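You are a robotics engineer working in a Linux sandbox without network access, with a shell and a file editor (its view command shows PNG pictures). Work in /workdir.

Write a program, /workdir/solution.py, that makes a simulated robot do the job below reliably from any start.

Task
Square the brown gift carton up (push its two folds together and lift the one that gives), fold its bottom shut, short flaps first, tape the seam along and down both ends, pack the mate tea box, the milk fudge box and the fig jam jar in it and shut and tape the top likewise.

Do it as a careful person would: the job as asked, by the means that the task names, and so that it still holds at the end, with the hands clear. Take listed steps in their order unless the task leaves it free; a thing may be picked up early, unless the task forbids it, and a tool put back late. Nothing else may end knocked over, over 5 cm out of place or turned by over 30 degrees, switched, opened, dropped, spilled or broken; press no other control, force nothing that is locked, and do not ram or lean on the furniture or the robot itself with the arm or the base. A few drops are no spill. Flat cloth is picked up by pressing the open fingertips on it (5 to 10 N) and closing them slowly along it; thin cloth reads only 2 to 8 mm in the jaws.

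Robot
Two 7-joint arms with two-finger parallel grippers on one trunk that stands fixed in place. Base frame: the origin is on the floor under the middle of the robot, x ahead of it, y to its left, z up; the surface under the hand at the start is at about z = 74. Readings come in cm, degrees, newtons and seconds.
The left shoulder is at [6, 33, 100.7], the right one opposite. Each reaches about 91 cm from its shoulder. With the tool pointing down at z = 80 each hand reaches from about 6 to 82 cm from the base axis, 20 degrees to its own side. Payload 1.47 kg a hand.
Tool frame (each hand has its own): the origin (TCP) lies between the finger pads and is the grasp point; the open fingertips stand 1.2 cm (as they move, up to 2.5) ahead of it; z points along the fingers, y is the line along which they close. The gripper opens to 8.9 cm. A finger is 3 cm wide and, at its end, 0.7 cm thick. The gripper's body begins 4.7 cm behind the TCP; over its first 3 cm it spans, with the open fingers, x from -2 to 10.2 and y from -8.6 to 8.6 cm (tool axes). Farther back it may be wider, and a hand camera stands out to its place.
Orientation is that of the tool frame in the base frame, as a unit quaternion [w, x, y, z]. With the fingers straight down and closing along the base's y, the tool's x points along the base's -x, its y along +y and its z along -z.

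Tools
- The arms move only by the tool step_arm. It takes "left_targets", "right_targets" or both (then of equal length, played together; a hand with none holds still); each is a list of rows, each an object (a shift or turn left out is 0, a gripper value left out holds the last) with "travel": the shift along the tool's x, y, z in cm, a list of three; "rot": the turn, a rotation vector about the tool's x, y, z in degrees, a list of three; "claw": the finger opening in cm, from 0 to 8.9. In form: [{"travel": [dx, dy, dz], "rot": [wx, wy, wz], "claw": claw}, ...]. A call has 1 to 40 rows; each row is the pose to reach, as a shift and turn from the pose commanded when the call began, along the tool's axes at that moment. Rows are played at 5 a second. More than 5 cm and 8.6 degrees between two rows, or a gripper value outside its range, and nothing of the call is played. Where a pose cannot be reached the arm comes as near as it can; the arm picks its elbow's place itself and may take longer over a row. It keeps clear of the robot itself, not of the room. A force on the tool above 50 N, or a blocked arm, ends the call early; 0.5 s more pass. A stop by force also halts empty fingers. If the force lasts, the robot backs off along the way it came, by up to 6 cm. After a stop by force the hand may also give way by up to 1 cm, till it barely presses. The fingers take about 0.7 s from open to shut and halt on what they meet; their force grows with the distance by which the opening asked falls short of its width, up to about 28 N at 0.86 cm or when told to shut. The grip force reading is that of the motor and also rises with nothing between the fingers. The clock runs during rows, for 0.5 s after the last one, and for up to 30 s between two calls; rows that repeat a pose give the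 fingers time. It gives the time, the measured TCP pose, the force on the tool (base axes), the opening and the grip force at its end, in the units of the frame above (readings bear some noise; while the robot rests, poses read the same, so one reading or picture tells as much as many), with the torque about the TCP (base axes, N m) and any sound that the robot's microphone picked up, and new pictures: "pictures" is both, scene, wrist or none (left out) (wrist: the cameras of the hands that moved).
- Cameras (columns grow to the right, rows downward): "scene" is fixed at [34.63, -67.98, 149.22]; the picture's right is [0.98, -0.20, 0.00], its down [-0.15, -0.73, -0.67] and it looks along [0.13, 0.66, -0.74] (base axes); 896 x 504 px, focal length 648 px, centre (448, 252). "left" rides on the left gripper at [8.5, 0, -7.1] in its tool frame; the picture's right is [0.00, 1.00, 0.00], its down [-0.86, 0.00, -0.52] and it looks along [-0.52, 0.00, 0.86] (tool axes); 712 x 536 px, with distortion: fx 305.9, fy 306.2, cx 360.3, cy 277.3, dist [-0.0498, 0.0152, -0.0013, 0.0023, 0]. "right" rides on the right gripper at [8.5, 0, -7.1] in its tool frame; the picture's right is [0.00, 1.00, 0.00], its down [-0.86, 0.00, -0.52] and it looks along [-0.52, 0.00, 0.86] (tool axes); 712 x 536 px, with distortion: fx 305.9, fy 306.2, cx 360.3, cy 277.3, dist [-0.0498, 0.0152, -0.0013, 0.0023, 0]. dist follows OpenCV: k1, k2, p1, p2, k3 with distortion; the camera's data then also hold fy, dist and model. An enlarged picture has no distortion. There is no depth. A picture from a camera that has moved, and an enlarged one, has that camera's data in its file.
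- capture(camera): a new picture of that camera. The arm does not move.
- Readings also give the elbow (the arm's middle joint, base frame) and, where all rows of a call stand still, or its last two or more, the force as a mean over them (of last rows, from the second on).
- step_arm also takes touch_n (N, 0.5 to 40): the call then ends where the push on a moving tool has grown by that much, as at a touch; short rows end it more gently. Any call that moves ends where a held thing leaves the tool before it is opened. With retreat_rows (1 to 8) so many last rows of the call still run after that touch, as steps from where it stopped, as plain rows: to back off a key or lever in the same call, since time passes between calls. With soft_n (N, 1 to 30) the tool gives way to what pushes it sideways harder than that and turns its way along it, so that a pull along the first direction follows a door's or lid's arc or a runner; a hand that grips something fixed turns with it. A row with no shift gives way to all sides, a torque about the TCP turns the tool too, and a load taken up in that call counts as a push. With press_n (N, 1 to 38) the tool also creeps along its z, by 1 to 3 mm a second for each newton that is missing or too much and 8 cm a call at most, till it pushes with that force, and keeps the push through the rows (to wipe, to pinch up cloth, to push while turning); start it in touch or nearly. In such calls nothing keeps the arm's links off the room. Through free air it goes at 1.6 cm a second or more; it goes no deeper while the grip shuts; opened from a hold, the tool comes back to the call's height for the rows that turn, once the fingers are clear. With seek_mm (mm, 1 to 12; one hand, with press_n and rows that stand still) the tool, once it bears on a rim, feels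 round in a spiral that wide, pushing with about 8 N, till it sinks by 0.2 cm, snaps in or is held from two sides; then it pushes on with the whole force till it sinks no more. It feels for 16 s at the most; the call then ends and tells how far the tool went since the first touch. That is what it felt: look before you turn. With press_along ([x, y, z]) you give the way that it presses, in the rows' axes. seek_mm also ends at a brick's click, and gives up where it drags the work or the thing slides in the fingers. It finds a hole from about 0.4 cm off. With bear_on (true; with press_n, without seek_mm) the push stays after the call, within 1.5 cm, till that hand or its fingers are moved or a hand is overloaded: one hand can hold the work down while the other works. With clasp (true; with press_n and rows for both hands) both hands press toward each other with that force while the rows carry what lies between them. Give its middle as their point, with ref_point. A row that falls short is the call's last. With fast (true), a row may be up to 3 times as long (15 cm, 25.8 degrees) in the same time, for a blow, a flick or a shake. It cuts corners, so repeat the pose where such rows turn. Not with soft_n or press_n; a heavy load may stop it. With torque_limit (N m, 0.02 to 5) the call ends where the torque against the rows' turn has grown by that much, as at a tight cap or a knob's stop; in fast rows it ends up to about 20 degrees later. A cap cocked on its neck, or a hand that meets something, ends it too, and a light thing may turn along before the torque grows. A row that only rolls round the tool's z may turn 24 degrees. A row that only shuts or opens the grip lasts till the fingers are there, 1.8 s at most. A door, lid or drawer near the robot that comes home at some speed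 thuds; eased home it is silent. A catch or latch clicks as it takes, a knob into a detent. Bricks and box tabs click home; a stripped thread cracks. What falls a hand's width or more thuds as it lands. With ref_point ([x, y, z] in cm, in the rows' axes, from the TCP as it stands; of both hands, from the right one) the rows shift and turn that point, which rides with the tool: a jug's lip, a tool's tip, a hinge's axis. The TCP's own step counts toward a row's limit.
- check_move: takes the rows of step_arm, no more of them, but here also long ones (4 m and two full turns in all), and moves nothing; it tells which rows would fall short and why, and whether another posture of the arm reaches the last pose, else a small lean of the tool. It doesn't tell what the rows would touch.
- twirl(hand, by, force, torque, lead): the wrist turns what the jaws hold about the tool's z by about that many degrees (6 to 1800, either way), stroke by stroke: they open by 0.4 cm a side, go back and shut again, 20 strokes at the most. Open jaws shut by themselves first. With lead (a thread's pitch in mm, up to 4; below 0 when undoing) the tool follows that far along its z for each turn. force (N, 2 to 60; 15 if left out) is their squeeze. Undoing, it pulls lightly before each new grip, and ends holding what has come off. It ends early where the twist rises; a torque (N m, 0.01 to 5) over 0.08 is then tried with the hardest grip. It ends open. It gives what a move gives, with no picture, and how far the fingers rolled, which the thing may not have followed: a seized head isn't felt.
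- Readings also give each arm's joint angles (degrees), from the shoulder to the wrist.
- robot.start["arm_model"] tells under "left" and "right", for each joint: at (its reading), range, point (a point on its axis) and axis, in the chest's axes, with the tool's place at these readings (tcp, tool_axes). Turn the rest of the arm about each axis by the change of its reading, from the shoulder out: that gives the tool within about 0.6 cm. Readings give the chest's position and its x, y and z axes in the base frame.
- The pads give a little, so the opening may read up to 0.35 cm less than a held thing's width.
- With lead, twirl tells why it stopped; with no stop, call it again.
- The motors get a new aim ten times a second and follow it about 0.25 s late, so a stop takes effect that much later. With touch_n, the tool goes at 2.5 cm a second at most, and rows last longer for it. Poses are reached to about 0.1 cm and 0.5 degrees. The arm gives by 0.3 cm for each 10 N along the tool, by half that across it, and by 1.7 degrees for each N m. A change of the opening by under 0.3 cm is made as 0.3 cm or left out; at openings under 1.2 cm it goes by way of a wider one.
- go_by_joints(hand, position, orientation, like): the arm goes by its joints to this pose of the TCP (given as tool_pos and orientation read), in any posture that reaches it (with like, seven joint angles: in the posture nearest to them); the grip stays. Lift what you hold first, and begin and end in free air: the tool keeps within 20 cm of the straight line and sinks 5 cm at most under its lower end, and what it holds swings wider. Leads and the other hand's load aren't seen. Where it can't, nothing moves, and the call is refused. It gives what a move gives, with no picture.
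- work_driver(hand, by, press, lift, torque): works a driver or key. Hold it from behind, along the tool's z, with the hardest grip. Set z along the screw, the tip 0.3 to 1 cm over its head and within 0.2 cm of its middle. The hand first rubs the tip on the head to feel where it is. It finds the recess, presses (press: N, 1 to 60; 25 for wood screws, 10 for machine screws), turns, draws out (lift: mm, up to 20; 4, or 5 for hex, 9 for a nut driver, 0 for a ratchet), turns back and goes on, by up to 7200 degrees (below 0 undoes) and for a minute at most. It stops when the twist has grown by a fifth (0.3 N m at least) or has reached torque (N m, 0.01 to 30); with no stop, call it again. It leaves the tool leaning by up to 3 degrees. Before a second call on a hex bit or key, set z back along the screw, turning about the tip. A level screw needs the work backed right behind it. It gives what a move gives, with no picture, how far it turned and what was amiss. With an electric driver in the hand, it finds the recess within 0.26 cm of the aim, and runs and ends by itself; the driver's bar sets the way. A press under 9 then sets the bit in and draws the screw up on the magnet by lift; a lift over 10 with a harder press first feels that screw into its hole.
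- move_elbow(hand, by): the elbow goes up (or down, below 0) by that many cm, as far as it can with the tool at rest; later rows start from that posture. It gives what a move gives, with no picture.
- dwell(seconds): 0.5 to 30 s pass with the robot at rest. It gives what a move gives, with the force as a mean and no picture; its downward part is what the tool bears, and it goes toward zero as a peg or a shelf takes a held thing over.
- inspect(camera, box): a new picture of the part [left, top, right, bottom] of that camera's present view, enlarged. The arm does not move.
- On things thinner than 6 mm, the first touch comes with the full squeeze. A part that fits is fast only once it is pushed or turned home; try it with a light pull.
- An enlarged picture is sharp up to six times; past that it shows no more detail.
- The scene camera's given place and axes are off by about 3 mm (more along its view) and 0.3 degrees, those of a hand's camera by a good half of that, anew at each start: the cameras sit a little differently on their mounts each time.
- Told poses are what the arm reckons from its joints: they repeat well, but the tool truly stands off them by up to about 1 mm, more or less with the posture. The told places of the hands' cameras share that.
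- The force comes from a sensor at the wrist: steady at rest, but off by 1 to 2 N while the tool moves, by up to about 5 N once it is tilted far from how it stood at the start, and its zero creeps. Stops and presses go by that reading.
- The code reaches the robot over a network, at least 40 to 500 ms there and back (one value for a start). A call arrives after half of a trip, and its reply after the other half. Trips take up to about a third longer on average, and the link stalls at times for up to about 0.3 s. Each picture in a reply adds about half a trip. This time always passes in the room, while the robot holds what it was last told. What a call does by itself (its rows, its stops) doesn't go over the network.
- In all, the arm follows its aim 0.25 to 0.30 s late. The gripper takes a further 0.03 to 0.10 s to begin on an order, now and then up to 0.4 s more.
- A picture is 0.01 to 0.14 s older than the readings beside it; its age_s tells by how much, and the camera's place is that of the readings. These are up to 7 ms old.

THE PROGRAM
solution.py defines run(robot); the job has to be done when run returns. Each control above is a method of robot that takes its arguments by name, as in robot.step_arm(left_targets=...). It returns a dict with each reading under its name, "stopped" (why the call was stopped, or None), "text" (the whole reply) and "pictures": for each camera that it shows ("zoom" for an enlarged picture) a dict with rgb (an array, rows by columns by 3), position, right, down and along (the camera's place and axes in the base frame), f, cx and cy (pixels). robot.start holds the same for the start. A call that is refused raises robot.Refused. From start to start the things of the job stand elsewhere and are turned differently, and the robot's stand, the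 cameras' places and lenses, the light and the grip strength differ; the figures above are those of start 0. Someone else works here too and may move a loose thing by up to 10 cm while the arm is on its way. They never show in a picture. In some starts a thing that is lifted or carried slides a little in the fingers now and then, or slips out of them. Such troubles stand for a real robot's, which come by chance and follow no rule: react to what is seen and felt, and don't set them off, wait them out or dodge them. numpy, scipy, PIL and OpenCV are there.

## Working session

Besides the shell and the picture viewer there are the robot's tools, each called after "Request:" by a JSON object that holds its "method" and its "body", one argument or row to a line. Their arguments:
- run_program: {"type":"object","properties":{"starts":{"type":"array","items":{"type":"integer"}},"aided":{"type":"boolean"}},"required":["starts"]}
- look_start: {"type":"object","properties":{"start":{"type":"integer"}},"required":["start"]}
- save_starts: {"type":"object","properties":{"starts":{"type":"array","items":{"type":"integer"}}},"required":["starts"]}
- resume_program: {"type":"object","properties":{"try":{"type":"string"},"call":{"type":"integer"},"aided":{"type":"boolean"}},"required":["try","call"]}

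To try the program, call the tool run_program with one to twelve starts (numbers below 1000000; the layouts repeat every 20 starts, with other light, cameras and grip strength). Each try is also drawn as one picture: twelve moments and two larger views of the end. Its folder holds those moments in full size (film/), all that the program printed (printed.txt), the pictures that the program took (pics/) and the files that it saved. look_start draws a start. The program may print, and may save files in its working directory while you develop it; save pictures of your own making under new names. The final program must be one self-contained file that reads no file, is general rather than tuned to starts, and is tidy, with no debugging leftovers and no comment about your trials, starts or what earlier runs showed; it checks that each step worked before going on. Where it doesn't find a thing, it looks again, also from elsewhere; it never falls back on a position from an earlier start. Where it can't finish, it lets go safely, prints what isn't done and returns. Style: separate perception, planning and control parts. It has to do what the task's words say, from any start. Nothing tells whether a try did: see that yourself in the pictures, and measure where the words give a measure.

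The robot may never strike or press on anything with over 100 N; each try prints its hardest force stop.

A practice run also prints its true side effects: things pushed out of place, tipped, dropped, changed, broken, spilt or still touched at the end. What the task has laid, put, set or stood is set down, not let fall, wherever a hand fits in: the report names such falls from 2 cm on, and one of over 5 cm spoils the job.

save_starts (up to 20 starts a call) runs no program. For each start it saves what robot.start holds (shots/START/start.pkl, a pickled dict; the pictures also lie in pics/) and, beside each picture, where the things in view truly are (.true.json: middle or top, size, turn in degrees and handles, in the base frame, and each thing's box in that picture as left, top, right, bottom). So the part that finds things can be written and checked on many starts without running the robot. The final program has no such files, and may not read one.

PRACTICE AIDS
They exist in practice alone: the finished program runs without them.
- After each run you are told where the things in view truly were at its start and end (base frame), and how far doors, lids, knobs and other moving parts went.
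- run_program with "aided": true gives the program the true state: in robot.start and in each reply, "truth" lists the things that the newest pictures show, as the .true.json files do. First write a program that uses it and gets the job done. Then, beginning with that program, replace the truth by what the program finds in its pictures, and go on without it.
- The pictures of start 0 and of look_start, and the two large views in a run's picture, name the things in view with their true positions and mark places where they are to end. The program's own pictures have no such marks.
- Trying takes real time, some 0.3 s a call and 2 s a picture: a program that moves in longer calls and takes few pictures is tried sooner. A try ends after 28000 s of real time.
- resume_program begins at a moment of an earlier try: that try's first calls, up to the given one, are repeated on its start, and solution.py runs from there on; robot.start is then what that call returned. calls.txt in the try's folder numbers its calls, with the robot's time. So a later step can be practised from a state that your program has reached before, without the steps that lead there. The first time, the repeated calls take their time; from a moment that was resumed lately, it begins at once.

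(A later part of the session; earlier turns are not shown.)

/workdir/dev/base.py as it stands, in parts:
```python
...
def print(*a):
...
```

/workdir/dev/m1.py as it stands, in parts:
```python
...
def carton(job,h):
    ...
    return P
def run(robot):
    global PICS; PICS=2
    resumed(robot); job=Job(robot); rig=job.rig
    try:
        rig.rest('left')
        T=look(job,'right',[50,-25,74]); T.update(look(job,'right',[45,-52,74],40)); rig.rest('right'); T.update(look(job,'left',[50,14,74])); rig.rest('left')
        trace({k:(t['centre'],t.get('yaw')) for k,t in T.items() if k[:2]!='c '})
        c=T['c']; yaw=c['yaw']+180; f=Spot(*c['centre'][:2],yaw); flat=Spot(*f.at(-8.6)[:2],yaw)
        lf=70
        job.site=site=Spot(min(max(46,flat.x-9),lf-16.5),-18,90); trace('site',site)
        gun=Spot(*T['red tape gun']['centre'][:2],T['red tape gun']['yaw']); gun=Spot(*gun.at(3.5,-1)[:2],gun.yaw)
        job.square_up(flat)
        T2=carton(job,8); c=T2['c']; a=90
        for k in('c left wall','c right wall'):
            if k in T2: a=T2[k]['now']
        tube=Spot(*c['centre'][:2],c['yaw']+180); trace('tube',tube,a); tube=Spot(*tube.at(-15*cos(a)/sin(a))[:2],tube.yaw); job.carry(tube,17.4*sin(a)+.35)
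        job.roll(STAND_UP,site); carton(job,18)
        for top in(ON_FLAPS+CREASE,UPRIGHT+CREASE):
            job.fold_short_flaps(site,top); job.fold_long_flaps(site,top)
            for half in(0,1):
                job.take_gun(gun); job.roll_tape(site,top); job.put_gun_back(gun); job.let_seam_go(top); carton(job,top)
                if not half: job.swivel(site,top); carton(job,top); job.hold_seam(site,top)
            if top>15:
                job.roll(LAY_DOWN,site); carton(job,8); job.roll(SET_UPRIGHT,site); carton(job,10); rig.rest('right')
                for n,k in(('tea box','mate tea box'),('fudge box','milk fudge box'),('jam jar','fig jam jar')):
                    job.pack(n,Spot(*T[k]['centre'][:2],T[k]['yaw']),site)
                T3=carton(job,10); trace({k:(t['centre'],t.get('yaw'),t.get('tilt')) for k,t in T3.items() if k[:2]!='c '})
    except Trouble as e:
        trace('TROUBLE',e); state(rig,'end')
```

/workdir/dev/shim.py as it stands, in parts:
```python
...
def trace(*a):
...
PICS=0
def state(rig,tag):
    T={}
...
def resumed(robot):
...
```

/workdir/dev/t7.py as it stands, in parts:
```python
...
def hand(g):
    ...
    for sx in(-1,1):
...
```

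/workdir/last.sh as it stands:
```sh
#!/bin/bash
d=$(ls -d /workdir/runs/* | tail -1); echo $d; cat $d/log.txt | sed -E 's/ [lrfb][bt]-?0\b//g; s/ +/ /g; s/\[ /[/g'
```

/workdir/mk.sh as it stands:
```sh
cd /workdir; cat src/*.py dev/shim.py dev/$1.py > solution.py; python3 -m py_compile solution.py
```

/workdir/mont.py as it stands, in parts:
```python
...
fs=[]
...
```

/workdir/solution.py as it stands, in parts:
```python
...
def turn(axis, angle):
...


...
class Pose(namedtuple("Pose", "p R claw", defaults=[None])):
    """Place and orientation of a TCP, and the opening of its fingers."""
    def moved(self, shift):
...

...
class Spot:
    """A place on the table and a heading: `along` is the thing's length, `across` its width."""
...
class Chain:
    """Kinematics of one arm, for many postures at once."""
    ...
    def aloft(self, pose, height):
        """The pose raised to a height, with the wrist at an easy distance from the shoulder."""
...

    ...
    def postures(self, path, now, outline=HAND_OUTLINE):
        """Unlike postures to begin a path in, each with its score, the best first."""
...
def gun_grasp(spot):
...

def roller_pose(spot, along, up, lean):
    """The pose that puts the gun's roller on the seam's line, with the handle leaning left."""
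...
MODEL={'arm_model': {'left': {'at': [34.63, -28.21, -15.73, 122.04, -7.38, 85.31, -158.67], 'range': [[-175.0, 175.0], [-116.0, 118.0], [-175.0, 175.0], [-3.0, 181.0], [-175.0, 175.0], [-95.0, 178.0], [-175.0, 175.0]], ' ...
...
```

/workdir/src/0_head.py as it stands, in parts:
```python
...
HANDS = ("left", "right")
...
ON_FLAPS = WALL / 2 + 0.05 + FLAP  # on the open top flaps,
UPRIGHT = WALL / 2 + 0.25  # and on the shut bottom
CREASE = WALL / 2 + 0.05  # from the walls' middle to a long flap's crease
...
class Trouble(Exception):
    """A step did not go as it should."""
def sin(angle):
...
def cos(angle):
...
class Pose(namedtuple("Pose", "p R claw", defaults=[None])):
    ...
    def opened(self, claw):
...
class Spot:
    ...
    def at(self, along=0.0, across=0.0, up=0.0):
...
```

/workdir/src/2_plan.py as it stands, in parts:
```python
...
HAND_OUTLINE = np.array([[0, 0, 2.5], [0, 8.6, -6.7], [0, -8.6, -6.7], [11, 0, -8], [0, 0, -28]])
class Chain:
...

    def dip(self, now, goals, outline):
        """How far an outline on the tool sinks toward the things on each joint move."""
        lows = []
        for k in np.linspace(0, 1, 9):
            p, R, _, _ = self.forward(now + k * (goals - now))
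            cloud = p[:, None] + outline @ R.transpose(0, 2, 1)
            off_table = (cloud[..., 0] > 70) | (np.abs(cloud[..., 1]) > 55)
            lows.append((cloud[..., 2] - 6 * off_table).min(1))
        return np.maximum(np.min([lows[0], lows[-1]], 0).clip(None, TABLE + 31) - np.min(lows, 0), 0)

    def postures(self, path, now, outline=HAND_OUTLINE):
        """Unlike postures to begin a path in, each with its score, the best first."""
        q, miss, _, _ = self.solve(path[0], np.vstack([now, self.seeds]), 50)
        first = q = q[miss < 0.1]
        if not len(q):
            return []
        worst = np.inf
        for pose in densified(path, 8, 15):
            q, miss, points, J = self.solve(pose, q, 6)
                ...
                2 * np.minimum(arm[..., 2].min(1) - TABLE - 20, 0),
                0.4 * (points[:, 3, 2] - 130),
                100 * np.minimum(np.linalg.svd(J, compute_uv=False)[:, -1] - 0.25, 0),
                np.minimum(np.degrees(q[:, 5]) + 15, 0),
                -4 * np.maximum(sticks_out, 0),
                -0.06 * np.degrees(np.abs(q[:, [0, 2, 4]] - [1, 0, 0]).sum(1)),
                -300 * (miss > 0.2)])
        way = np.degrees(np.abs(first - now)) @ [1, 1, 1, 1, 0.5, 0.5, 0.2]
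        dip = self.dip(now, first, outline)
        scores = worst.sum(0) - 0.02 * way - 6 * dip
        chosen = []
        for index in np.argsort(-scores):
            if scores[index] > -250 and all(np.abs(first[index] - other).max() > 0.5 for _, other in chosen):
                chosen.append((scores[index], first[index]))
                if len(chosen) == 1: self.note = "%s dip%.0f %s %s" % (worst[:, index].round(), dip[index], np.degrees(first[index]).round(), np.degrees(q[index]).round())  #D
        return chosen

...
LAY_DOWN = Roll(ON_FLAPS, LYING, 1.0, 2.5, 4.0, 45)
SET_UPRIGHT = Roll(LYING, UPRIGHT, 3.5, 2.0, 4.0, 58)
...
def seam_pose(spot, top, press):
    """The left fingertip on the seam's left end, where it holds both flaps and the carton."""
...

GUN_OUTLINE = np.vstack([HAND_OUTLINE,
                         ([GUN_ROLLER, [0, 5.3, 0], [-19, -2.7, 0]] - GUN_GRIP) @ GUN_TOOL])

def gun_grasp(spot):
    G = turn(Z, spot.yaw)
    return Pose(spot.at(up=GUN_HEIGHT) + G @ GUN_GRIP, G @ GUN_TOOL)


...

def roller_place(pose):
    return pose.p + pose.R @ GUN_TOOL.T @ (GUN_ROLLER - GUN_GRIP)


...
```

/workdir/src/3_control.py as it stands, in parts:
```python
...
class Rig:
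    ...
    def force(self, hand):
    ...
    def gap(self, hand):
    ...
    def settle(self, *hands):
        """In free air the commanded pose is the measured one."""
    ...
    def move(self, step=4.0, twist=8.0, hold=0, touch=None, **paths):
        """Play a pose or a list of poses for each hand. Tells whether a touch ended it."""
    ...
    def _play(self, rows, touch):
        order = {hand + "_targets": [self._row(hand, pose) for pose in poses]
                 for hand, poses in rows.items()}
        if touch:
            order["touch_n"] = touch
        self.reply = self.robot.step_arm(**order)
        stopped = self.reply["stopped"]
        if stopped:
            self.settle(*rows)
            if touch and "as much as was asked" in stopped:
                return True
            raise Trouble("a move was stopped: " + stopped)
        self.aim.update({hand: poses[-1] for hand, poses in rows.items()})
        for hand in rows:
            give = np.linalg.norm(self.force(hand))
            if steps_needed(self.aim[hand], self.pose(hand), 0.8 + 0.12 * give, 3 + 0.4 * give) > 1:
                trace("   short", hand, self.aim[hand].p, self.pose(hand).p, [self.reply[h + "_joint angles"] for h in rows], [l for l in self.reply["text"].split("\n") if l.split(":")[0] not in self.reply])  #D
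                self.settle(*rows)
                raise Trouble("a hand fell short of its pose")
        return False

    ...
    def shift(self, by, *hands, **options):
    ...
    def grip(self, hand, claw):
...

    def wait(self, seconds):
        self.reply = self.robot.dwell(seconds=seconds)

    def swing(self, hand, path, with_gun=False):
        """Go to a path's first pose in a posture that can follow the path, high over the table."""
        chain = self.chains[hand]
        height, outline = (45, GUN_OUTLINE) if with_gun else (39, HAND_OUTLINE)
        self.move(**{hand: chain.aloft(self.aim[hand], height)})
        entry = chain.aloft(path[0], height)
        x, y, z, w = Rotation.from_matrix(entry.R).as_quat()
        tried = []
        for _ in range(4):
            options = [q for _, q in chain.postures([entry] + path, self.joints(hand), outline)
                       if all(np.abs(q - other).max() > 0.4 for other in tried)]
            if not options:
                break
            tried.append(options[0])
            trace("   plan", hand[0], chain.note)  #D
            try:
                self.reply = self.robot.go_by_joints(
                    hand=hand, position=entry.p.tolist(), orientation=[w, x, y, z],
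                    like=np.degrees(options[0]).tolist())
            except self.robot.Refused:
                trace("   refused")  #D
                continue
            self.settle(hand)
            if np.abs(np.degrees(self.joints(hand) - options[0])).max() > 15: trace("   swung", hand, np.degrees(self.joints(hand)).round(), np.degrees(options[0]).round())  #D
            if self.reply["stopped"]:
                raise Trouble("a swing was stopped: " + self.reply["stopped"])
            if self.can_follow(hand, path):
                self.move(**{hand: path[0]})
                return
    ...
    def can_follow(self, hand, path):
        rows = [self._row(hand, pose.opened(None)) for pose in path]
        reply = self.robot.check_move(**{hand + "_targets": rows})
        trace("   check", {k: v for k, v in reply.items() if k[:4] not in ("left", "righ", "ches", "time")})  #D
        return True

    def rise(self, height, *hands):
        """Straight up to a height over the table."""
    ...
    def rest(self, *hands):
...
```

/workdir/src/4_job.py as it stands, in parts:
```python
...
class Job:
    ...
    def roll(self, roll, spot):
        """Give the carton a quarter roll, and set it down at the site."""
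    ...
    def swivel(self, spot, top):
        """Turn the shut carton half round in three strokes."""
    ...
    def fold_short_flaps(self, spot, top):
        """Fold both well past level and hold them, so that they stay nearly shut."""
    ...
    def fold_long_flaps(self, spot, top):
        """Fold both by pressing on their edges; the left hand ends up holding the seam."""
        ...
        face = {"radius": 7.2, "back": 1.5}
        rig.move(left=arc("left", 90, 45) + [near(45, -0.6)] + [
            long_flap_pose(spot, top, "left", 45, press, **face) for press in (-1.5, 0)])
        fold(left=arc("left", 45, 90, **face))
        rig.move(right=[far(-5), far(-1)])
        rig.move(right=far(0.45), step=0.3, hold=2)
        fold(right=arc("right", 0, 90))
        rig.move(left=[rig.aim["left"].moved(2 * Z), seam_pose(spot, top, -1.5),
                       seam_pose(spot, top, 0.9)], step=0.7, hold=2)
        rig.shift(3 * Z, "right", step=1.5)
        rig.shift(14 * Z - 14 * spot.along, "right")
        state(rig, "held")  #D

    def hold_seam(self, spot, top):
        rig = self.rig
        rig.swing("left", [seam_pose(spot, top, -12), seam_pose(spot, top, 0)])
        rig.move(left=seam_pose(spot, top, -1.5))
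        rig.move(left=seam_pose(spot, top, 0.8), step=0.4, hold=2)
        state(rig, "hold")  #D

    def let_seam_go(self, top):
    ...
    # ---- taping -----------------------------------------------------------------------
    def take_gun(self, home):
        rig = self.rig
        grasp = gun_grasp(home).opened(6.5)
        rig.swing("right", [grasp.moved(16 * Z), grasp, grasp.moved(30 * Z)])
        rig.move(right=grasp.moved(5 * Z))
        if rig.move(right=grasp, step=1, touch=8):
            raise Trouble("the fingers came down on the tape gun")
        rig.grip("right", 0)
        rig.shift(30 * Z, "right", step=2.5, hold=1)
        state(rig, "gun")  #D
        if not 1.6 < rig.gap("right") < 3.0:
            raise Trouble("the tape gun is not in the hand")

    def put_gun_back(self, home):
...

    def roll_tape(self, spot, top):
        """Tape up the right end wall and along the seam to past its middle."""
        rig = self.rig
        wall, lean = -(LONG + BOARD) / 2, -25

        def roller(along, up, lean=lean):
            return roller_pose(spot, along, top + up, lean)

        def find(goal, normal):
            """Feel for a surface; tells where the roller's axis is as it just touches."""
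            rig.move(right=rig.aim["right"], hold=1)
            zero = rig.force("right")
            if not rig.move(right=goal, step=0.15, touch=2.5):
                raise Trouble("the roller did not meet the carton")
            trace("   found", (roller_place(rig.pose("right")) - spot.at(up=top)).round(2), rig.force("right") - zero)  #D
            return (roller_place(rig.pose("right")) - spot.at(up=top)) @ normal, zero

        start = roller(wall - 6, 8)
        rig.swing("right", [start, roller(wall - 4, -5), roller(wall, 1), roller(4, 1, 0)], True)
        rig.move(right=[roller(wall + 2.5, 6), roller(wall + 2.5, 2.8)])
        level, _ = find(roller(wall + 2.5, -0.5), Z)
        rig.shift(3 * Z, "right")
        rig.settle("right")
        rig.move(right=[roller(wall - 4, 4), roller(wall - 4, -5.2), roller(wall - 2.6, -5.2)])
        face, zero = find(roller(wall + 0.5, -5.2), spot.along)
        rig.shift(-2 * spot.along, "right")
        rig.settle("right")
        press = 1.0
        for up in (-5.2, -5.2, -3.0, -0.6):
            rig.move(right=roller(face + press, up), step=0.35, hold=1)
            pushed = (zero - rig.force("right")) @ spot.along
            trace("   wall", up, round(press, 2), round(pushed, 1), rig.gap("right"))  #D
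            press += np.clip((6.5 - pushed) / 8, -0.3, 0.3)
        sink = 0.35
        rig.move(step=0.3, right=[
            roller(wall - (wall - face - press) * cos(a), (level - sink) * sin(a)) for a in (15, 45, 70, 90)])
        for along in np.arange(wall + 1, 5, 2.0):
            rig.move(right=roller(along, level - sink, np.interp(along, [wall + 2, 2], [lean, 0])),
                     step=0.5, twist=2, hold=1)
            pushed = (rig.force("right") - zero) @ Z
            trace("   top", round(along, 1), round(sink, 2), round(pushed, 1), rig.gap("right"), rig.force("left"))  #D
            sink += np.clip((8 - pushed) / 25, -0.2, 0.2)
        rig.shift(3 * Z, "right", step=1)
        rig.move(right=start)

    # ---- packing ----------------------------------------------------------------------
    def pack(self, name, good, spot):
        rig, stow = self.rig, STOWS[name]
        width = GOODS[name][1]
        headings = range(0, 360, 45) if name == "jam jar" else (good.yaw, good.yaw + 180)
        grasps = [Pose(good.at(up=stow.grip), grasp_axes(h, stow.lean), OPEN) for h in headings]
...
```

```bash
cd /workdir && ./last.sh | cut -c1-220 | grep -v "^shear\|^long\|^shorts" | awk '!/check/ || !seen[$0]++'
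```

```text
/workdir/runs/030_start0
 plan l [0. 0. -1. 0. 0. -0. -2. 0.] dip0 [59. -29. -24. 106. -12. 101. -145.] [59. -29. -24. 106. -12. 101. -145.]
 check {'stopped': None, 'text': 'every row is in reach', 'every row is in reach': '', 'truth': [{'name': 'brown gift carton', 'centre': [47.9, -6.2, 74.2], 'size': [24.0, 10.1, 0.4], 'yaw': -110.0, 'tilt': 0, 'foot_top_
 plan r [0. 0. -2. 0. 0. -0. -9. 0.] dip0 [108. -32. -72. 91. -21. 113. -143.] [111. -32. -75. 91. -21. 111. -144.]
 plan r [0. 0. -2. 0. 0. -0. -8. 0.] dip0 [56. 35. -109. 91. 20. 111. 126.] [57. 40. -104. 105. 24. 97. 126.]
 plan r [-1. 0. -2. 0. 0. -0. -5. 0.] dip0 [72. -46. -36. 107. -27. 111. -146.] [72. -46. -36. 107. -27. 111. -146.]
 plan l [0. 0. -2. -0. 0. -0. -11. 0.] dip0 [123. -37. -70. 91. -21. 111. -126.] [135. -35. -83. 84. -22. 110. -129.]
 plan l [0. 0. -1. 0. 0. -0. -2. 0.] dip0 [59. -29. -24. 106. -12. 101. -145.] [59. -29. -24. 106. -12. 101. -145.]
{'c': ([47.9, -6.2, 74.2], -110.0), 'mate tea box': ([42.2, 16.9, 76.0], -154.0), 'milk fudge box': ([54.4, 27.5, 75.5], 64.0), 'fig jam jar': ([41.1, 29.4, 77.0], -80.0), 'red tape gun': ([47.9, -48.6, 76.9], 10.0)}
site (46.00 -18.00 90.0)
 plan l [-9. 0. -12. 0. 0. -0. -22. 0.] dip0 [-90. -64. 54. 89. 60. 122. 144.] [-115. -64. 85. 99. 94. 126. 135.]
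 plan r [-4. 0. -5. 0. 0. -0. -11. 0.] dip0 [74. -53. -41. 115. -33. 107. -125.] [105. -38. -79. 136. -44. 61. -105.]
 squeezed -0.98 18.5
 plan l [0. 0. -1. 0. 0. -0. -2. 0.] dip0 [59. -29. -24. 106. -12. 101. -145.] [59. -29. -24. 106. -12. 101. -145.]
 check {'stopped': None, 'text': 'every row is in reach', 'every row is in reach': '', 'truth': [{'name': 'brown gift carton', 'centre': [44.0, -17.4, 74.2], 'size': [24.0, 10.1, 0.4], 'yaw': -110.0, 'tilt': 0, 'foot_top
 plan r [0. 0. -2. 0. 0. -0. -9. 0.] dip0 [117. -33. -71. 91. -19. 111. -133.] [119. -34. -75. 95. -21. 106. -134.]
 carton RW87 BW93 LW87 | [44.0, -17.4, 74.2] y-110.0 t0 {'name': 'brown gift carton inside', 'top': [39.8, -15.9, 82.8], 'size': [22.8, 15.8], 'yaw': -110.0}
tube (44.00 -17.40 70.0) 87.2
 plan l [0. 0. -1. 0. 0. -0. -5. 0.] dip0 [48. -6. -22. 103. 30. 81. -88.] [56. -3. -24. 119. 34. 51. -77.]
 plan r [-8. 0. -1. 0. 0. -0. -7. 0.] dip0 [-22. -33. -5. 125. 29. 91. -96.] [-16. -9. -4. 121. 30. 81. -118.]
 squeezed -0.51 10.2
 set down [array([0.3 , 0.69, -0.07]), array([0.09, -0.6 , 0.17])] [0.6 1.6 -0.3] [0.3 -2.1 -0.5]
carried t135 L F[0.3 0.1 0. ] g6.95 R F[0.2 -0.3 -0.2] g6.99 RW87 BW93 LW87 | [46.2, -17.5, 74.2] y-90.0 t0
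 plan l [-5. -6. -7. 0. -25. -15. -13. 0.] dip0 [99. -42. -59. 143. -5. 0. -84.] [136. -50. -102. 111. 23. 55. -52.]
 check {'stopped': None, 'text': 'every row is in reach', 'every row is in reach': '', 'truth': [{'name': 'brown gift carton', 'centre': [46.2, -17.5, 74.2], 'size': [24.0, 10.1, 0.4], 'yaw': -90.0, 'tilt': 0, 'foot_top_
 plan r [0. 0. -9. 0. 0. -0. -11. 0.] dip0 [58. -70. -64. 132. 1. 55. -117.] [104. -49. -111. 97. 13. 99. -66.]
 squeezed -0.33 8.7
rolled t160 L F[1. 8.8 -0.7] g8.91 R F[0.9 -9.7 -0.7] g8.91 RW91 BW89 LW91 | [37.4, -18.2, 88.8] y-90.0 t91
 set down [array([0.15, 0.43, 0.52]), array([0.09, -0.68, 0.42])] [1. 2.2 -0.5] [0.6 -2.9 -0.7]
released t167 L F[1. -0.2 -0.1] g8.87 R F[0.5 -1.1 -0.2] g8.87 RW90 BW90 LW90 | [37.3, -18.1, 87.6] y-90.0 t90
 plan l [0. 0. -1. 0. 0. -0. -2. 0.] dip0 [59. -29. -24. 106. -12. 101. -145.] [59. -29. -24. 106. -12. 101. -145.]
 check {'stopped': None, 'text': 'every row is in reach', 'every row is in reach': '', 'truth': [{'name': 'brown gift carton', 'centre': [37.3, -18.1, 87.6], 'size': [24.0, 10.1, 0.4], 'yaw': -90.0, 'tilt': 90, 'foot_top
 plan r [0. 0. -3. -0. 0. -0. -11. 0.] dip0 [140. -49. -63. 72. -34. 131. -116.] [143. -48. -66. 67. -36. 132. -118.]
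 carton RW90 BW90 LW90 | [37.3, -18.1, 87.6] y-90.0 t90 {'name': 'brown gift carton inside', 'top': [46.0, -18.1, 92.1], 'size': [22.8, 15.8], 'yaw': -90.0}
 plan l [0. 0. -1. 0. 0. -0. -6. 0.] dip0 [57. -13. -31. 119. 53. 57. -90.] [67. 13. -28. 114. 52. 42. -85.]
 plan r [0. 0. -3. 0. 0. -0. -7. 0.] dip0 [63. -39. -72. 111. 18. 87. -94.] [67. -26. -68. 136. 14. 54. -97.]
 plan l [-0. 0. -2. 0. 0. -0. -12. 0.] dip0 [110. -36. -54. 120. -11. 53. -122.] [145. -32. -100. 122. -9. 29. -137.]
 check {'stopped': None, 'text': 'every row is in reach', 'every row is in reach': '', 'truth': [{'name': 'brown gift carton', 'centre': [37.4, -17.9, 87.6], 'size': [24.0, 10.1, 0.4], 'yaw': -90.0, 'tilt': 90, 'foot_top
 plan r [0. 0. -7. 0. 0. -0. -12. 0.] dip0 [121. -43. -69. 91. -20. 119. -125.] [91. -71. -74. 133. -44. 67. -139.]
held t256 L F[-0.7 3.1 10.5] g0.00 R F[0.2 -0.5 -0.5] g0.00 RW89 BW91 LW89 lb90 rb90 fb90 bb90 bt2 | [37.7, -18.0, 87.6] y-90.0 t90
 plan r [-9. 0. -1. -2. 0. -0. -12. 0.] dip0 [-38. -36. -2. 137. 41. 54. -67.] [-29. -36. -8. 145. 40. 44. -70.]
 check {'stopped': None, 'text': 'every row is in reach', 'every row is in reach': '', 'truth': [{'name': 'brown gift carton', 'centre': [37.7, -18.0, 87.6], 'size': [24.0, 10.1, 0.4], 'yaw': -90.0, 'tilt': 90, 'foot_top
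gun t271 L F[-0.3 2.6 10.2] g0.00 R F[-0.1 -1. -4.7] g2.20 RW89 BW91 LW89 lb90 rb90 fb90 bb90 ft-1 bt2 | [37.7, -18.0, 87.6] y-90.0 t90
 plan r [-10. 0. -11. 0. 0. -0. -8. 0.] dip0 [59. -81. -45. 126. -50. 68. -151.] [72. -46. -28. 138. -61. 60. -114.]
 refused
 plan r [-10. 0. -11. 0. 0. -0. -8. 0.] dip0 [59. -81. -45. 126. -50. 68. -151.] [72. -46. -28. 138. -61. 60. -114.]
 found [-0.22 -9.63 1.44] [-0.3 -0.1 1.4]
 found [0.06 -13.68 -5.23] [0.1 0. 0. ]
 wall -5.2 1.0 4.3 2.2
 wall -5.2 1.27 4.6 2.2
 wall -3.0 1.51 4.3 2.2
 wall -0.6 1.79 4.8 2.2
 top -11.3 0.35 1.5 2.2 [-0.1 1.4 3.7]
 top -9.3 0.55 3.6 2.2 [0.6 2.2 3.3]
 top -7.3 0.73 5.8 2.2 [0.5 1.9 3.2]
 top -5.3 0.81 7.4 2.2 [0.8 1.8 3.1]
 top -3.3 0.84 7.1 2.2 [0.9 1.9 2.9]
 top -1.3 0.87 8.2 2.2 [0.5 2. 2.6]
 top 0.7 0.87 7.1 2.2 [0.5 1.9 2.5]
 top 2.7 0.9 8.6 2.2 [0.4 1.7 2.3]
 top 4.7 0.88 7.3 2.2 [0.5 1.4 1.9]
 plan r [-9. 0. -6. 0. 0. -0. -25. 0.] dip2 [-118. -55. 36. 123. 76. 105. -85.] [-131. -57. 98. 155. 124. 80. -128.]
 refused
 plan r [-9. 0. -6. 0. 0. -0. -25. 0.] dip2 [-118. -55. 36. 123. 76. 105. -85.] [-131. -57. 98. 155. 124. 80. -128.]
 check {'stopped': None, 'text': 'every row is in reach', 'every row is in reach': '', 'truth': [{'name': 'brown gift carton', 'centre': [38.3, -0.7, 87.6], 'size': [24.0, 10.1, 0.4], 'yaw': -92.0, 'tilt': 90, 'foot_top_
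 gun down [0.13 -0.07 0.05]
 short left [46. -7.64 102.65] [46.15 -7.55 103.58] [[136.6, -28.9, -88.8, 114.4, -5.3, 40.4, -135.3]] []
TROUBLE a hand fell short of its pose
end t347 L F[0.8 0.2 -0.4] g0.00 R F[-0.4 -1.4 -0.3] g6.52 RW90 BW90 LW90 lb90 rb90 fb89 bb89 bt1 | [38.3, -0.7, 87.6] y-92.0 t90
```

```bash
cd /workdir && ls runs/030_start0/film; sed -n 170,237p runs/030_start0/calls.txt | awk '{printf "%s:%s:%s  ",$1,$2,substr($4,1,2)}'; python3 mont.py - 2 1 - film/09 film/1
```

```text
00_0s.png
01_32s.png
02_62s.png
03_75s.png
04_105s.png
05_133s.png
06_160s.png
07_197s.png
08_218s.png
09_249s.png
10_302s.png
11_347s.png
170:230.2:ca  171:232.8:dw  172:235.6:st  173:239.0:st  174:239.1:ca  175:239.2:ca  176:241.0:st  177:243.0:st  178:249.3:st  179:249.4:ca  180:249.4:ca  181:252.9:st  182:253.9:st  183:255.7:st  184:255.7:ca  185:255.8:ca  186:256.7:st  187:260.0:go  188:260.0:ch  189:261.6:st  190:262.9:st  191:265.5:st  192:267.5:st  193:270.7:st  194:270.8:ca  195:270.8:ca  196:272.2:st  197:277.8:go  198:277.8:ch  199:278.7:st  200:280.2:st  201:281.2:st  202:284.1:st  203:285.0:st  204:286.9:st  205:287.9:st  206:290.8:st  207:291.6:st  208:294.2:st  209:295.3:st  210:297.5:st  211:299.7:st  212:302.1:st  213:303.3:st  214:305.3:st  215:307.6:st  216:309.9:st  217:312.1:st  218:314.4:st  219:316.6:st  220:318.6:st  221:320.4:st  222:321.7:st  223:324.8:st  224:325.6:st  225:331.2:go  226:331.2:ch  227:333.9:st  228:336.3:st  229:340.0:st  230:342.7:st  231:344.3:st  232:345.7:st  233:346.7:st  234:346.8:ca  235:346.8:ca  (1280, 800) 3
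```

View /workdir/v/a.png

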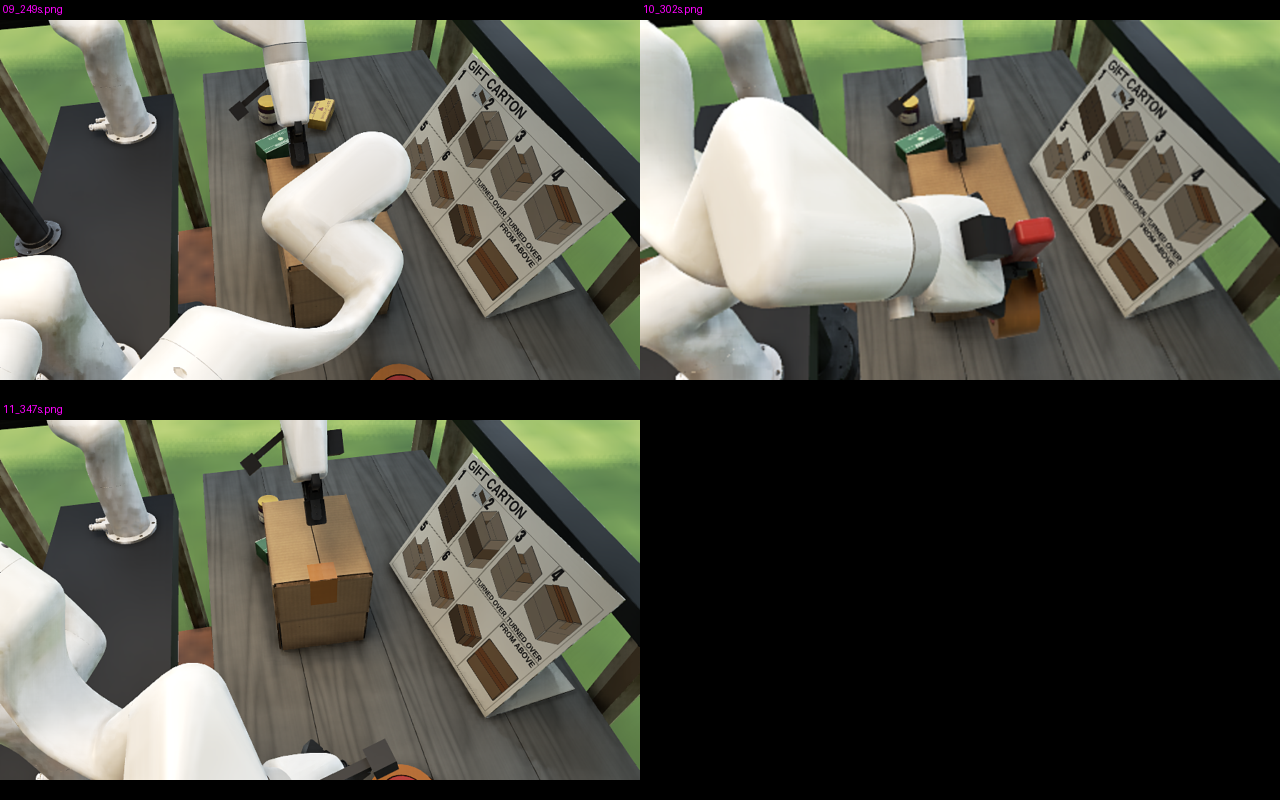

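```bash
cd /workdir
cat > /tmp/a.py <<'E'
import os; os.chdir('/tmp')
exec(open('/workdir/solution.py').read())
K=Chain(MODEL,'right')
for gx,gy in((51,-48),(44,-55),(52,-60),(62,-52),(38,-50)):
  for sx in(40,46,49):
   for top in(18.65,10.4):
    spot=Spot(sx,-18,90); g=gun_grasp(Spot(gx,gy,10)); w=-12.3; lean=-25
    R=lambda a,u,l=lean:roller_pose(spot,a,top+u,l)
    up=K.aloft(g,30); st=R(w-6,8)
    mid=Pose((up.p+st.p)/2,up.R@turn(Z,-80))
    path=[K.aloft(g,39),g.moved(16*Z),g,up,mid,st,R(w-4,-5),R(w,1),R(4,1,0),st,mid,up,g]
    o=K.postures(path,np.radians([72,-46,-36,107,-27,111,-146]))
    if top>15 or sx==46: print(gx,gy,sx,top,len(o),o and round(o[0][0]),o and K.note)
print(Rotation.from_matrix(up.R.T@st.R).as_rotvec(degrees=True))
E
python3 /tmp/a.py
```

```text
51 -48 40 18.65 11 -51 [-21.  -3. -11.   0.  -4.  -0.  -8.   0.] dip0 [ 13. -50. -40. 139.  -7.  44. -33.] [  65.  -45. -118.  160.  -15.  -19.  -62.]
51 -48 46 18.65 11 -45 [-18.  -3.  -9.   0.  -4.  -0.  -8.   0.] dip0 [ 13. -50. -40. 139.  -7.  44. -33.] [  65.  -46. -117.  160.  -12.  -19.  -65.]
51 -48 46 10.4 12 -50 [-20.  -4.  -9.   0.  -4.  -0. -10.   0.] dip0 [ 15. -51. -41. 139. -10.  44. -31.] [  66.  -44. -120.  160.  -20.  -19.  -57.]
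51 -48 49 18.65 11 -44 [-18.  -2.  -8.   0.  -4.  -0.  -8.   0.] dip0 [ 13. -50. -40. 139.  -7.  44. -33.] [  64.  -46. -116.  160.  -10.  -19.  -66.]
44 -55 40 18.65 10 -48 [-20.  -3. -12.   0.   0.  -0. -10.   0.] dip0 [  9. -57. -48. 135. -10.  55. -41.] [  40.  -51. -115.  157.  -31.    0.  -64.]
44 -55 46 18.65 10 -41 [-17.  -2.  -9.   0.   0.  -0. -10.   0.] dip0 [  9. -57. -48. 135. -10.  55. -41.] [  40.  -51. -115.  157.  -28.    0.  -67.]
44 -55 46 10.4 10 -45 [-20.  -3.  -9.   0.   0.  -0. -10.   0.] dip0 [  9. -57. -48. 135. -10.  55. -41.] [  40.  -51. -115.  157.  -29.    0.  -65.]
44 -55 49 18.65 10 -40 [-16.  -2.  -8.   0.   0.  -0.  -9.   0.] dip0 [  9. -57. -48. 135. -10.  55. -41.] [  40.  -51. -114.  157.  -26.   -0.  -68.]
52 -60 40 18.65 9 -47 [-18.  -5. -12.   0.   0.  -0.  -9.   0.] dip0 [ 29. -47. -62. 121. -13.  49. -41.] [  59.  -56. -119.  140.  -34.    2.  -53.]
52 -60 46 18.65 13 -41 [-12.  -5. -10.   0.   0.  -0. -10.   0.] dip0 [ 31. -50. -62. 121. -17.  50. -38.] [  58.  -58. -120.  139.  -42.    3.  -48.]
52 -60 46 10.4 13 -45 [-16.  -6. -11.   0.   0.  -0. -10.   0.] dip0 [ 31. -50. -62. 121. -17.  50. -38.] [  57.  -59. -119.  138.  -46.    4.  -44.]
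52 -60 49 18.65 13 -39 [-12.  -5.  -9.   0.   0.  -0. -10.   0.] dip0 [ 31. -50. -62. 121. -17.  50. -38.] [  58.  -57. -120.  139.  -40.    3.  -49.]
62 -52 40 18.65 11 -50 [-20.  -5. -12.   0.   0.  -0. -11.   0.] dip0 [ 40. -34. -62. 121.  -7.  38. -33.] [  88.  -48. -127.  138.  -20.  -13.  -48.]
62 -52 46 18.65 12 -44 [-16.  -5.  -9.   0.   0.  -0. -10.   0.] dip0 [ 40. -34. -62. 121.  -7.  38. -33.] [  88.  -48. -126.  138.  -17.  -13.  -50.]
62 -52 46 10.4 11 -48 [-23.  -4.  -9.   0.   0.  -0. -10.   0.] dip0 [ 38. -32. -61. 121.  -3.  37. -36.] [  87.  -49. -124.  139.   -9.  -13.  -58.]
62 -52 49 18.65 11 -42 [-16.  -5.  -8.   0.   0.  -0. -10.   0.] dip0 [ 40. -34. -62. 121.  -7.  38. -33.] [  88.  -49. -126.  138.  -16.  -13.  -52.]
38 -50 40 18.65 8 -55 [-32.   0. -10.   0.   0.  -0.  -9.   0.] dip0 [ -9. -61. -38. 141.   0.  61. -50.] [  21.  -47. -105.  171.   -9.    1.  -89.]
38 -50 46 18.65 8 -53 [-32.   0.  -7.   0.   0.  -0.  -9.   0.] dip0 [ -9. -61. -38. 141.   0.  61. -50.] [  21.  -47. -104.  171.   -5.    1.  -92.]
38 -50 46 10.4 9 -53 [-32.   0.  -7.   0.   0.  -0.  -9.   0.] dip0 [ -9. -61. -38. 141.   0.  61. -50.] [  21.  -46. -104.  171.   -4.    1.  -93.]
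38 -50 49 18.65 8 -52 [-32.   0.  -6.   0.   0.  -0.  -9.   0.] dip0 [ -9. -61. -38. 141.   0.  61. -50.] [  21.  -46. -104.  171.   -3.    1.  -93.]
[  -3.     14.68 -154.72]
```

```bash
cd /workdir && python3 - <<'E'
s=open('src/2_plan.py').read()
a=s.index('GUN_OUTLINE'); b=s.index('\n\ndef gun_grasp')
s=s[:a]+s[b:]
s=s.replace("def dip(self, now, goals, outline):","def dip(self, now, goals):").replace("How far an outline on the tool sinks","How far the hand sinks").replace("p[:, None] + outline @","p[:, None] + HAND_OUTLINE @").replace(", outline=HAND_OUTLINE","").replace("first, outline)","first)")
s=s.replace('''def roller_place(pose):''','''def gun_ferry(grasp, start):
    """From the gun's place up, rolled to nose down while high, to where the taping starts."""
    high = grasp.moved(34 * Z)
    return [high, Pose(high.p, high.R @ turn(Z, -80)), Pose(high.p, start.R), start]


def roller_place(pose):''')
open('src/2_plan.py','w').write(s)
s=open('src/3_control.py').read()
s=s.replace("def swing(self, hand, path, with_gun=False):","def swing(self, hand, path):").replace("        height, outline = (45, GUN_OUTLINE) if with_gun else (39, HAND_OUTLINE)\n","").replace("self.aim[hand], height)","self.aim[hand], 39)").replace("path[0], height)","path[0], 39)").replace(", outline)",")")
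s=s.replace('''            except self.robot.Refused:
                trace("   refused")  #D''','''            except self.robot.Refused as e:  #D
                trace("   refused", e)  #D
                continue  #D
            except self.robot.Refused:''')
s=s.replace('''        trace("   check", {k: v for k, v in reply.items() if k[:4] not in ("left", "righ", "ches", "time")})  #D
        return True''','''        if "every row is in reach" not in reply["text"]: trace("   check", hand, self.chains[hand].note, reply["text"][:300])  #D
        return "every row is in reach" in reply["text"]''')
s=s.replace('''            trace("   plan", hand[0], chain.note)  #D''','''            if VERBOSE: trace("   plan", hand[0], chain.note)  #D''')
s=s.replace("            self.settle(*rows)\n            if touch","            self.settle(*HANDS)\n            if touch")
s=s.replace("0.8 + 0.12 * give, 3 + 0.4 * give","1.5 + 0.12 * give, 5 + 0.4 * give")
s=s.replace('''    def wait(self''','''    def bear_down(self, hand, force):
        """Press straight down, and keep pressing while the other hand works."""
        self.reply = self.robot.step_arm(**{hand + "_targets": [{"travel": [0, 0, 0]}] * 10},
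                                         press_n=force, press_along=(-self.aim[hand].R[2]).tolist(),
                                         bear_on=True)
        self.settle(hand)

    def wait(self''')
open('src/3_control.py','w').write(s)
s=open('src/4_job.py').read()
s=s.replace('''                       seam_pose(spot, top, 0.9)], step=0.7, hold=2)
''','''                       seam_pose(spot, top, 0.45)], step=0.7)
        rig.bear_down("left", 11)
''')
s=s.replace('''        rig.move(left=seam_pose(spot, top, 0.8), step=0.4, hold=2)
''','''        rig.move(left=seam_pose(spot, top, 0.2), step=0.4)
        rig.bear_down("left", 11)
''')
a=s.index('    def take_gun('); b=s.index('    def roll_tape(')
s=s[:a]+'''    def tape_half(self, spot, top, home):
        rig = self.rig
        grasp = gun_grasp(home)
        start = roller_pose(spot, -18, top + 8, -25)
        ferry = gun_ferry(grasp, start)
        work = [roller_pose(spot, along, top + up, lean)
                for along, up, lean in ((-16, -5, -25), (-12, 1, -25), (5, 1, 0))]
        rig.swing("right", [grasp.moved(16 * Z).opened(6.5), grasp] + ferry + work + ferry[::-1] + [grasp])
        rig.move(right=grasp.moved(5 * Z))
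        if rig.move(right=grasp, step=1, touch=8):
            raise Trouble("the fingers came down on the tape gun")
        rig.grip("right", 0)
        rig.move(right=ferry, step=2.5, twist=6, hold=1)
        state(rig, "gun")  #D
        if not 1.6 < rig.gap("right") < 3.0:
            raise Trouble("the tape gun is not in the hand")
        self.roll_tape(spot, top)
        rig.move(right=ferry[::-1] + [grasp.moved(2 * Z)], step=2.5, twist=6, hold=1)
        rig.move(right=grasp.moved(-1 * Z), step=0.15, touch=4)
        trace("   gun down", rig.aim["right"].p - grasp.p, rig.reply["right_joint angles"])  #D
        rig.grip("right", 6.5)
        rig.rise(20, "right")

'''+s[b:]
a=s.index('        start = roller(wall - 6, 8)'); b=s.index('    # ---- packing')
s=s[:a]+'''        rig.move(right=[roller(wall + 2.5, 6), roller(wall + 2.5, 2.8)])
        level, _ = find(roller(wall + 2.5, -0.5), Z)
        rig.shift(3 * Z, "right")
        rig.settle("right")
        rig.move(right=[roller(wall - 4, 4), roller(wall - 4, -5.2), roller(wall - 2.6, -5.2)])
        face, zero = find(roller(wall + 0.5, -5.2), spot.along)
        rig.shift(-2 * spot.along, "right")
        rig.settle("right")
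        press = 1.2
        for up in (-5.2, -5.2, -3.0, -0.6):
            rig.move(right=roller(face + press, up), step=0.35, hold=1)
            pushed = (zero - rig.force("right")) @ spot.along
            trace("   wall", up, round(press, 2), round(pushed, 1), rig.gap("right"), rig.force("left"))  #D
            press += np.clip((6.5 - pushed) / 8, -0.3, 0.3)
        edge = face + 1.35
        rig.move(step=0.3, right=[roller(edge - 0.9 * cos(a), level * sin(a)) for a in (20, 45, 70, 90)]
                 + [roller(edge + 0.7, level - 0.1)])
        sink = 0.7
        for along in np.r_[edge + 1.2, np.arange(edge + 1.4, 5, 2.0)]:
            rig.move(right=roller(along, level - sink, np.interp(along, [edge + 2, 2], [lean, 0])),
                     step=0.5, twist=2, hold=1)
            pushed = (rig.force("right") - zero) @ Z
            trace("   top", round(along, 1), round(sink, 2), (rig.force("right") - zero).round(1), rig.gap("right"), rig.force("left"))  #D
            sink += np.clip((8 - pushed) / 22, -0.25, 0.25)
        rig.shift(3 * Z, "right", step=1)
        rig.settle("right")

'''+s[b:]
open('src/4_job.py','w').write(s)
s=open('dev/m1.py').read()
s=s.replace("job.take_gun(gun); job.roll_tape(site,top); job.put_gun_back(gun);","job.tape_half(site,top,gun);")
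open('dev/m1.py','w').write(s)
s=open('dev/shim.py').read().replace("PICS=0","PICS=0;VERBOSE=0")
open('dev/shim.py','w').write(s)
E
python3 - <<'E'
s=open('/workdir/dev/m1.py').read()
a=s.index('def run(')
s=s[:a]+'''def run(robot):
    global PICS; PICS=2
    resumed(robot); job=Job(robot); rig=job.rig
    job.site=site=Spot(46,-18,90); gun=Spot(*Spot(47.9,-48.6,10).at(3.5,-1)[:2],10)
    T={'mate tea box':(42.2,16.9,-154),'milk fudge box':(54.4,27.5,64),'fig jam jar':(41.1,29.4,0)}
    try:
        for top in(ON_FLAPS+CREASE,UPRIGHT+CREASE):
            job.fold_short_flaps(site,top); job.fold_long_flaps(site,top)
            for half in(0,1):
                job.tape_half(site,top,gun); job.let_seam_go(top); carton(job,top)
                if not half: job.swivel(site,top); carton(job,top); job.hold_seam(site,top)
            if top>15:
                job.roll(LAY_DOWN,site); carton(job,8); job.roll(SET_UPRIGHT,site); carton(job,10); rig.rest('right')
                for n,k in(('tea box','mate tea box'),('fudge box','milk fudge box'),('jam jar','fig jam jar')):
                    job.pack(n,Spot(*T[k]),site)
                T3=carton(job,10); trace({k:(t['centre'],t.get('yaw'),t.get('tilt')) for k,t in T3.items() if k[:2]!='c '})
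    except Trouble as e:
        trace('TROUBLE',e); state(rig,'end')
'''
open('/workdir/dev/m2.py','w').write(s)
E
sh mk.sh m2; awk '$2>165 && $2<200 {printf "%s:%s:%s  ",$1,$2,substr($4,1,2)}' runs/030_start0/calls.txt
```

```text
120:166.0:st  121:167.2:st  122:167.2:ca  123:167.3:ca  124:168.7:st  125:171.6:go  126:171.7:ch  127:172.5:st  128:173.9:st  129:176.2:go  130:176.3:ch  131:177.1:st  132:178.5:st  133:178.5:ca  134:179.4:st  135:181.7:go  136:181.8:ch  137:182.8:st  138:183.6:st  139:186.0:go  140:186.0:ch  141:187.6:st  142:188.8:st  143:196.5:st  144:196.6:ca  145:196.7:ca  
```

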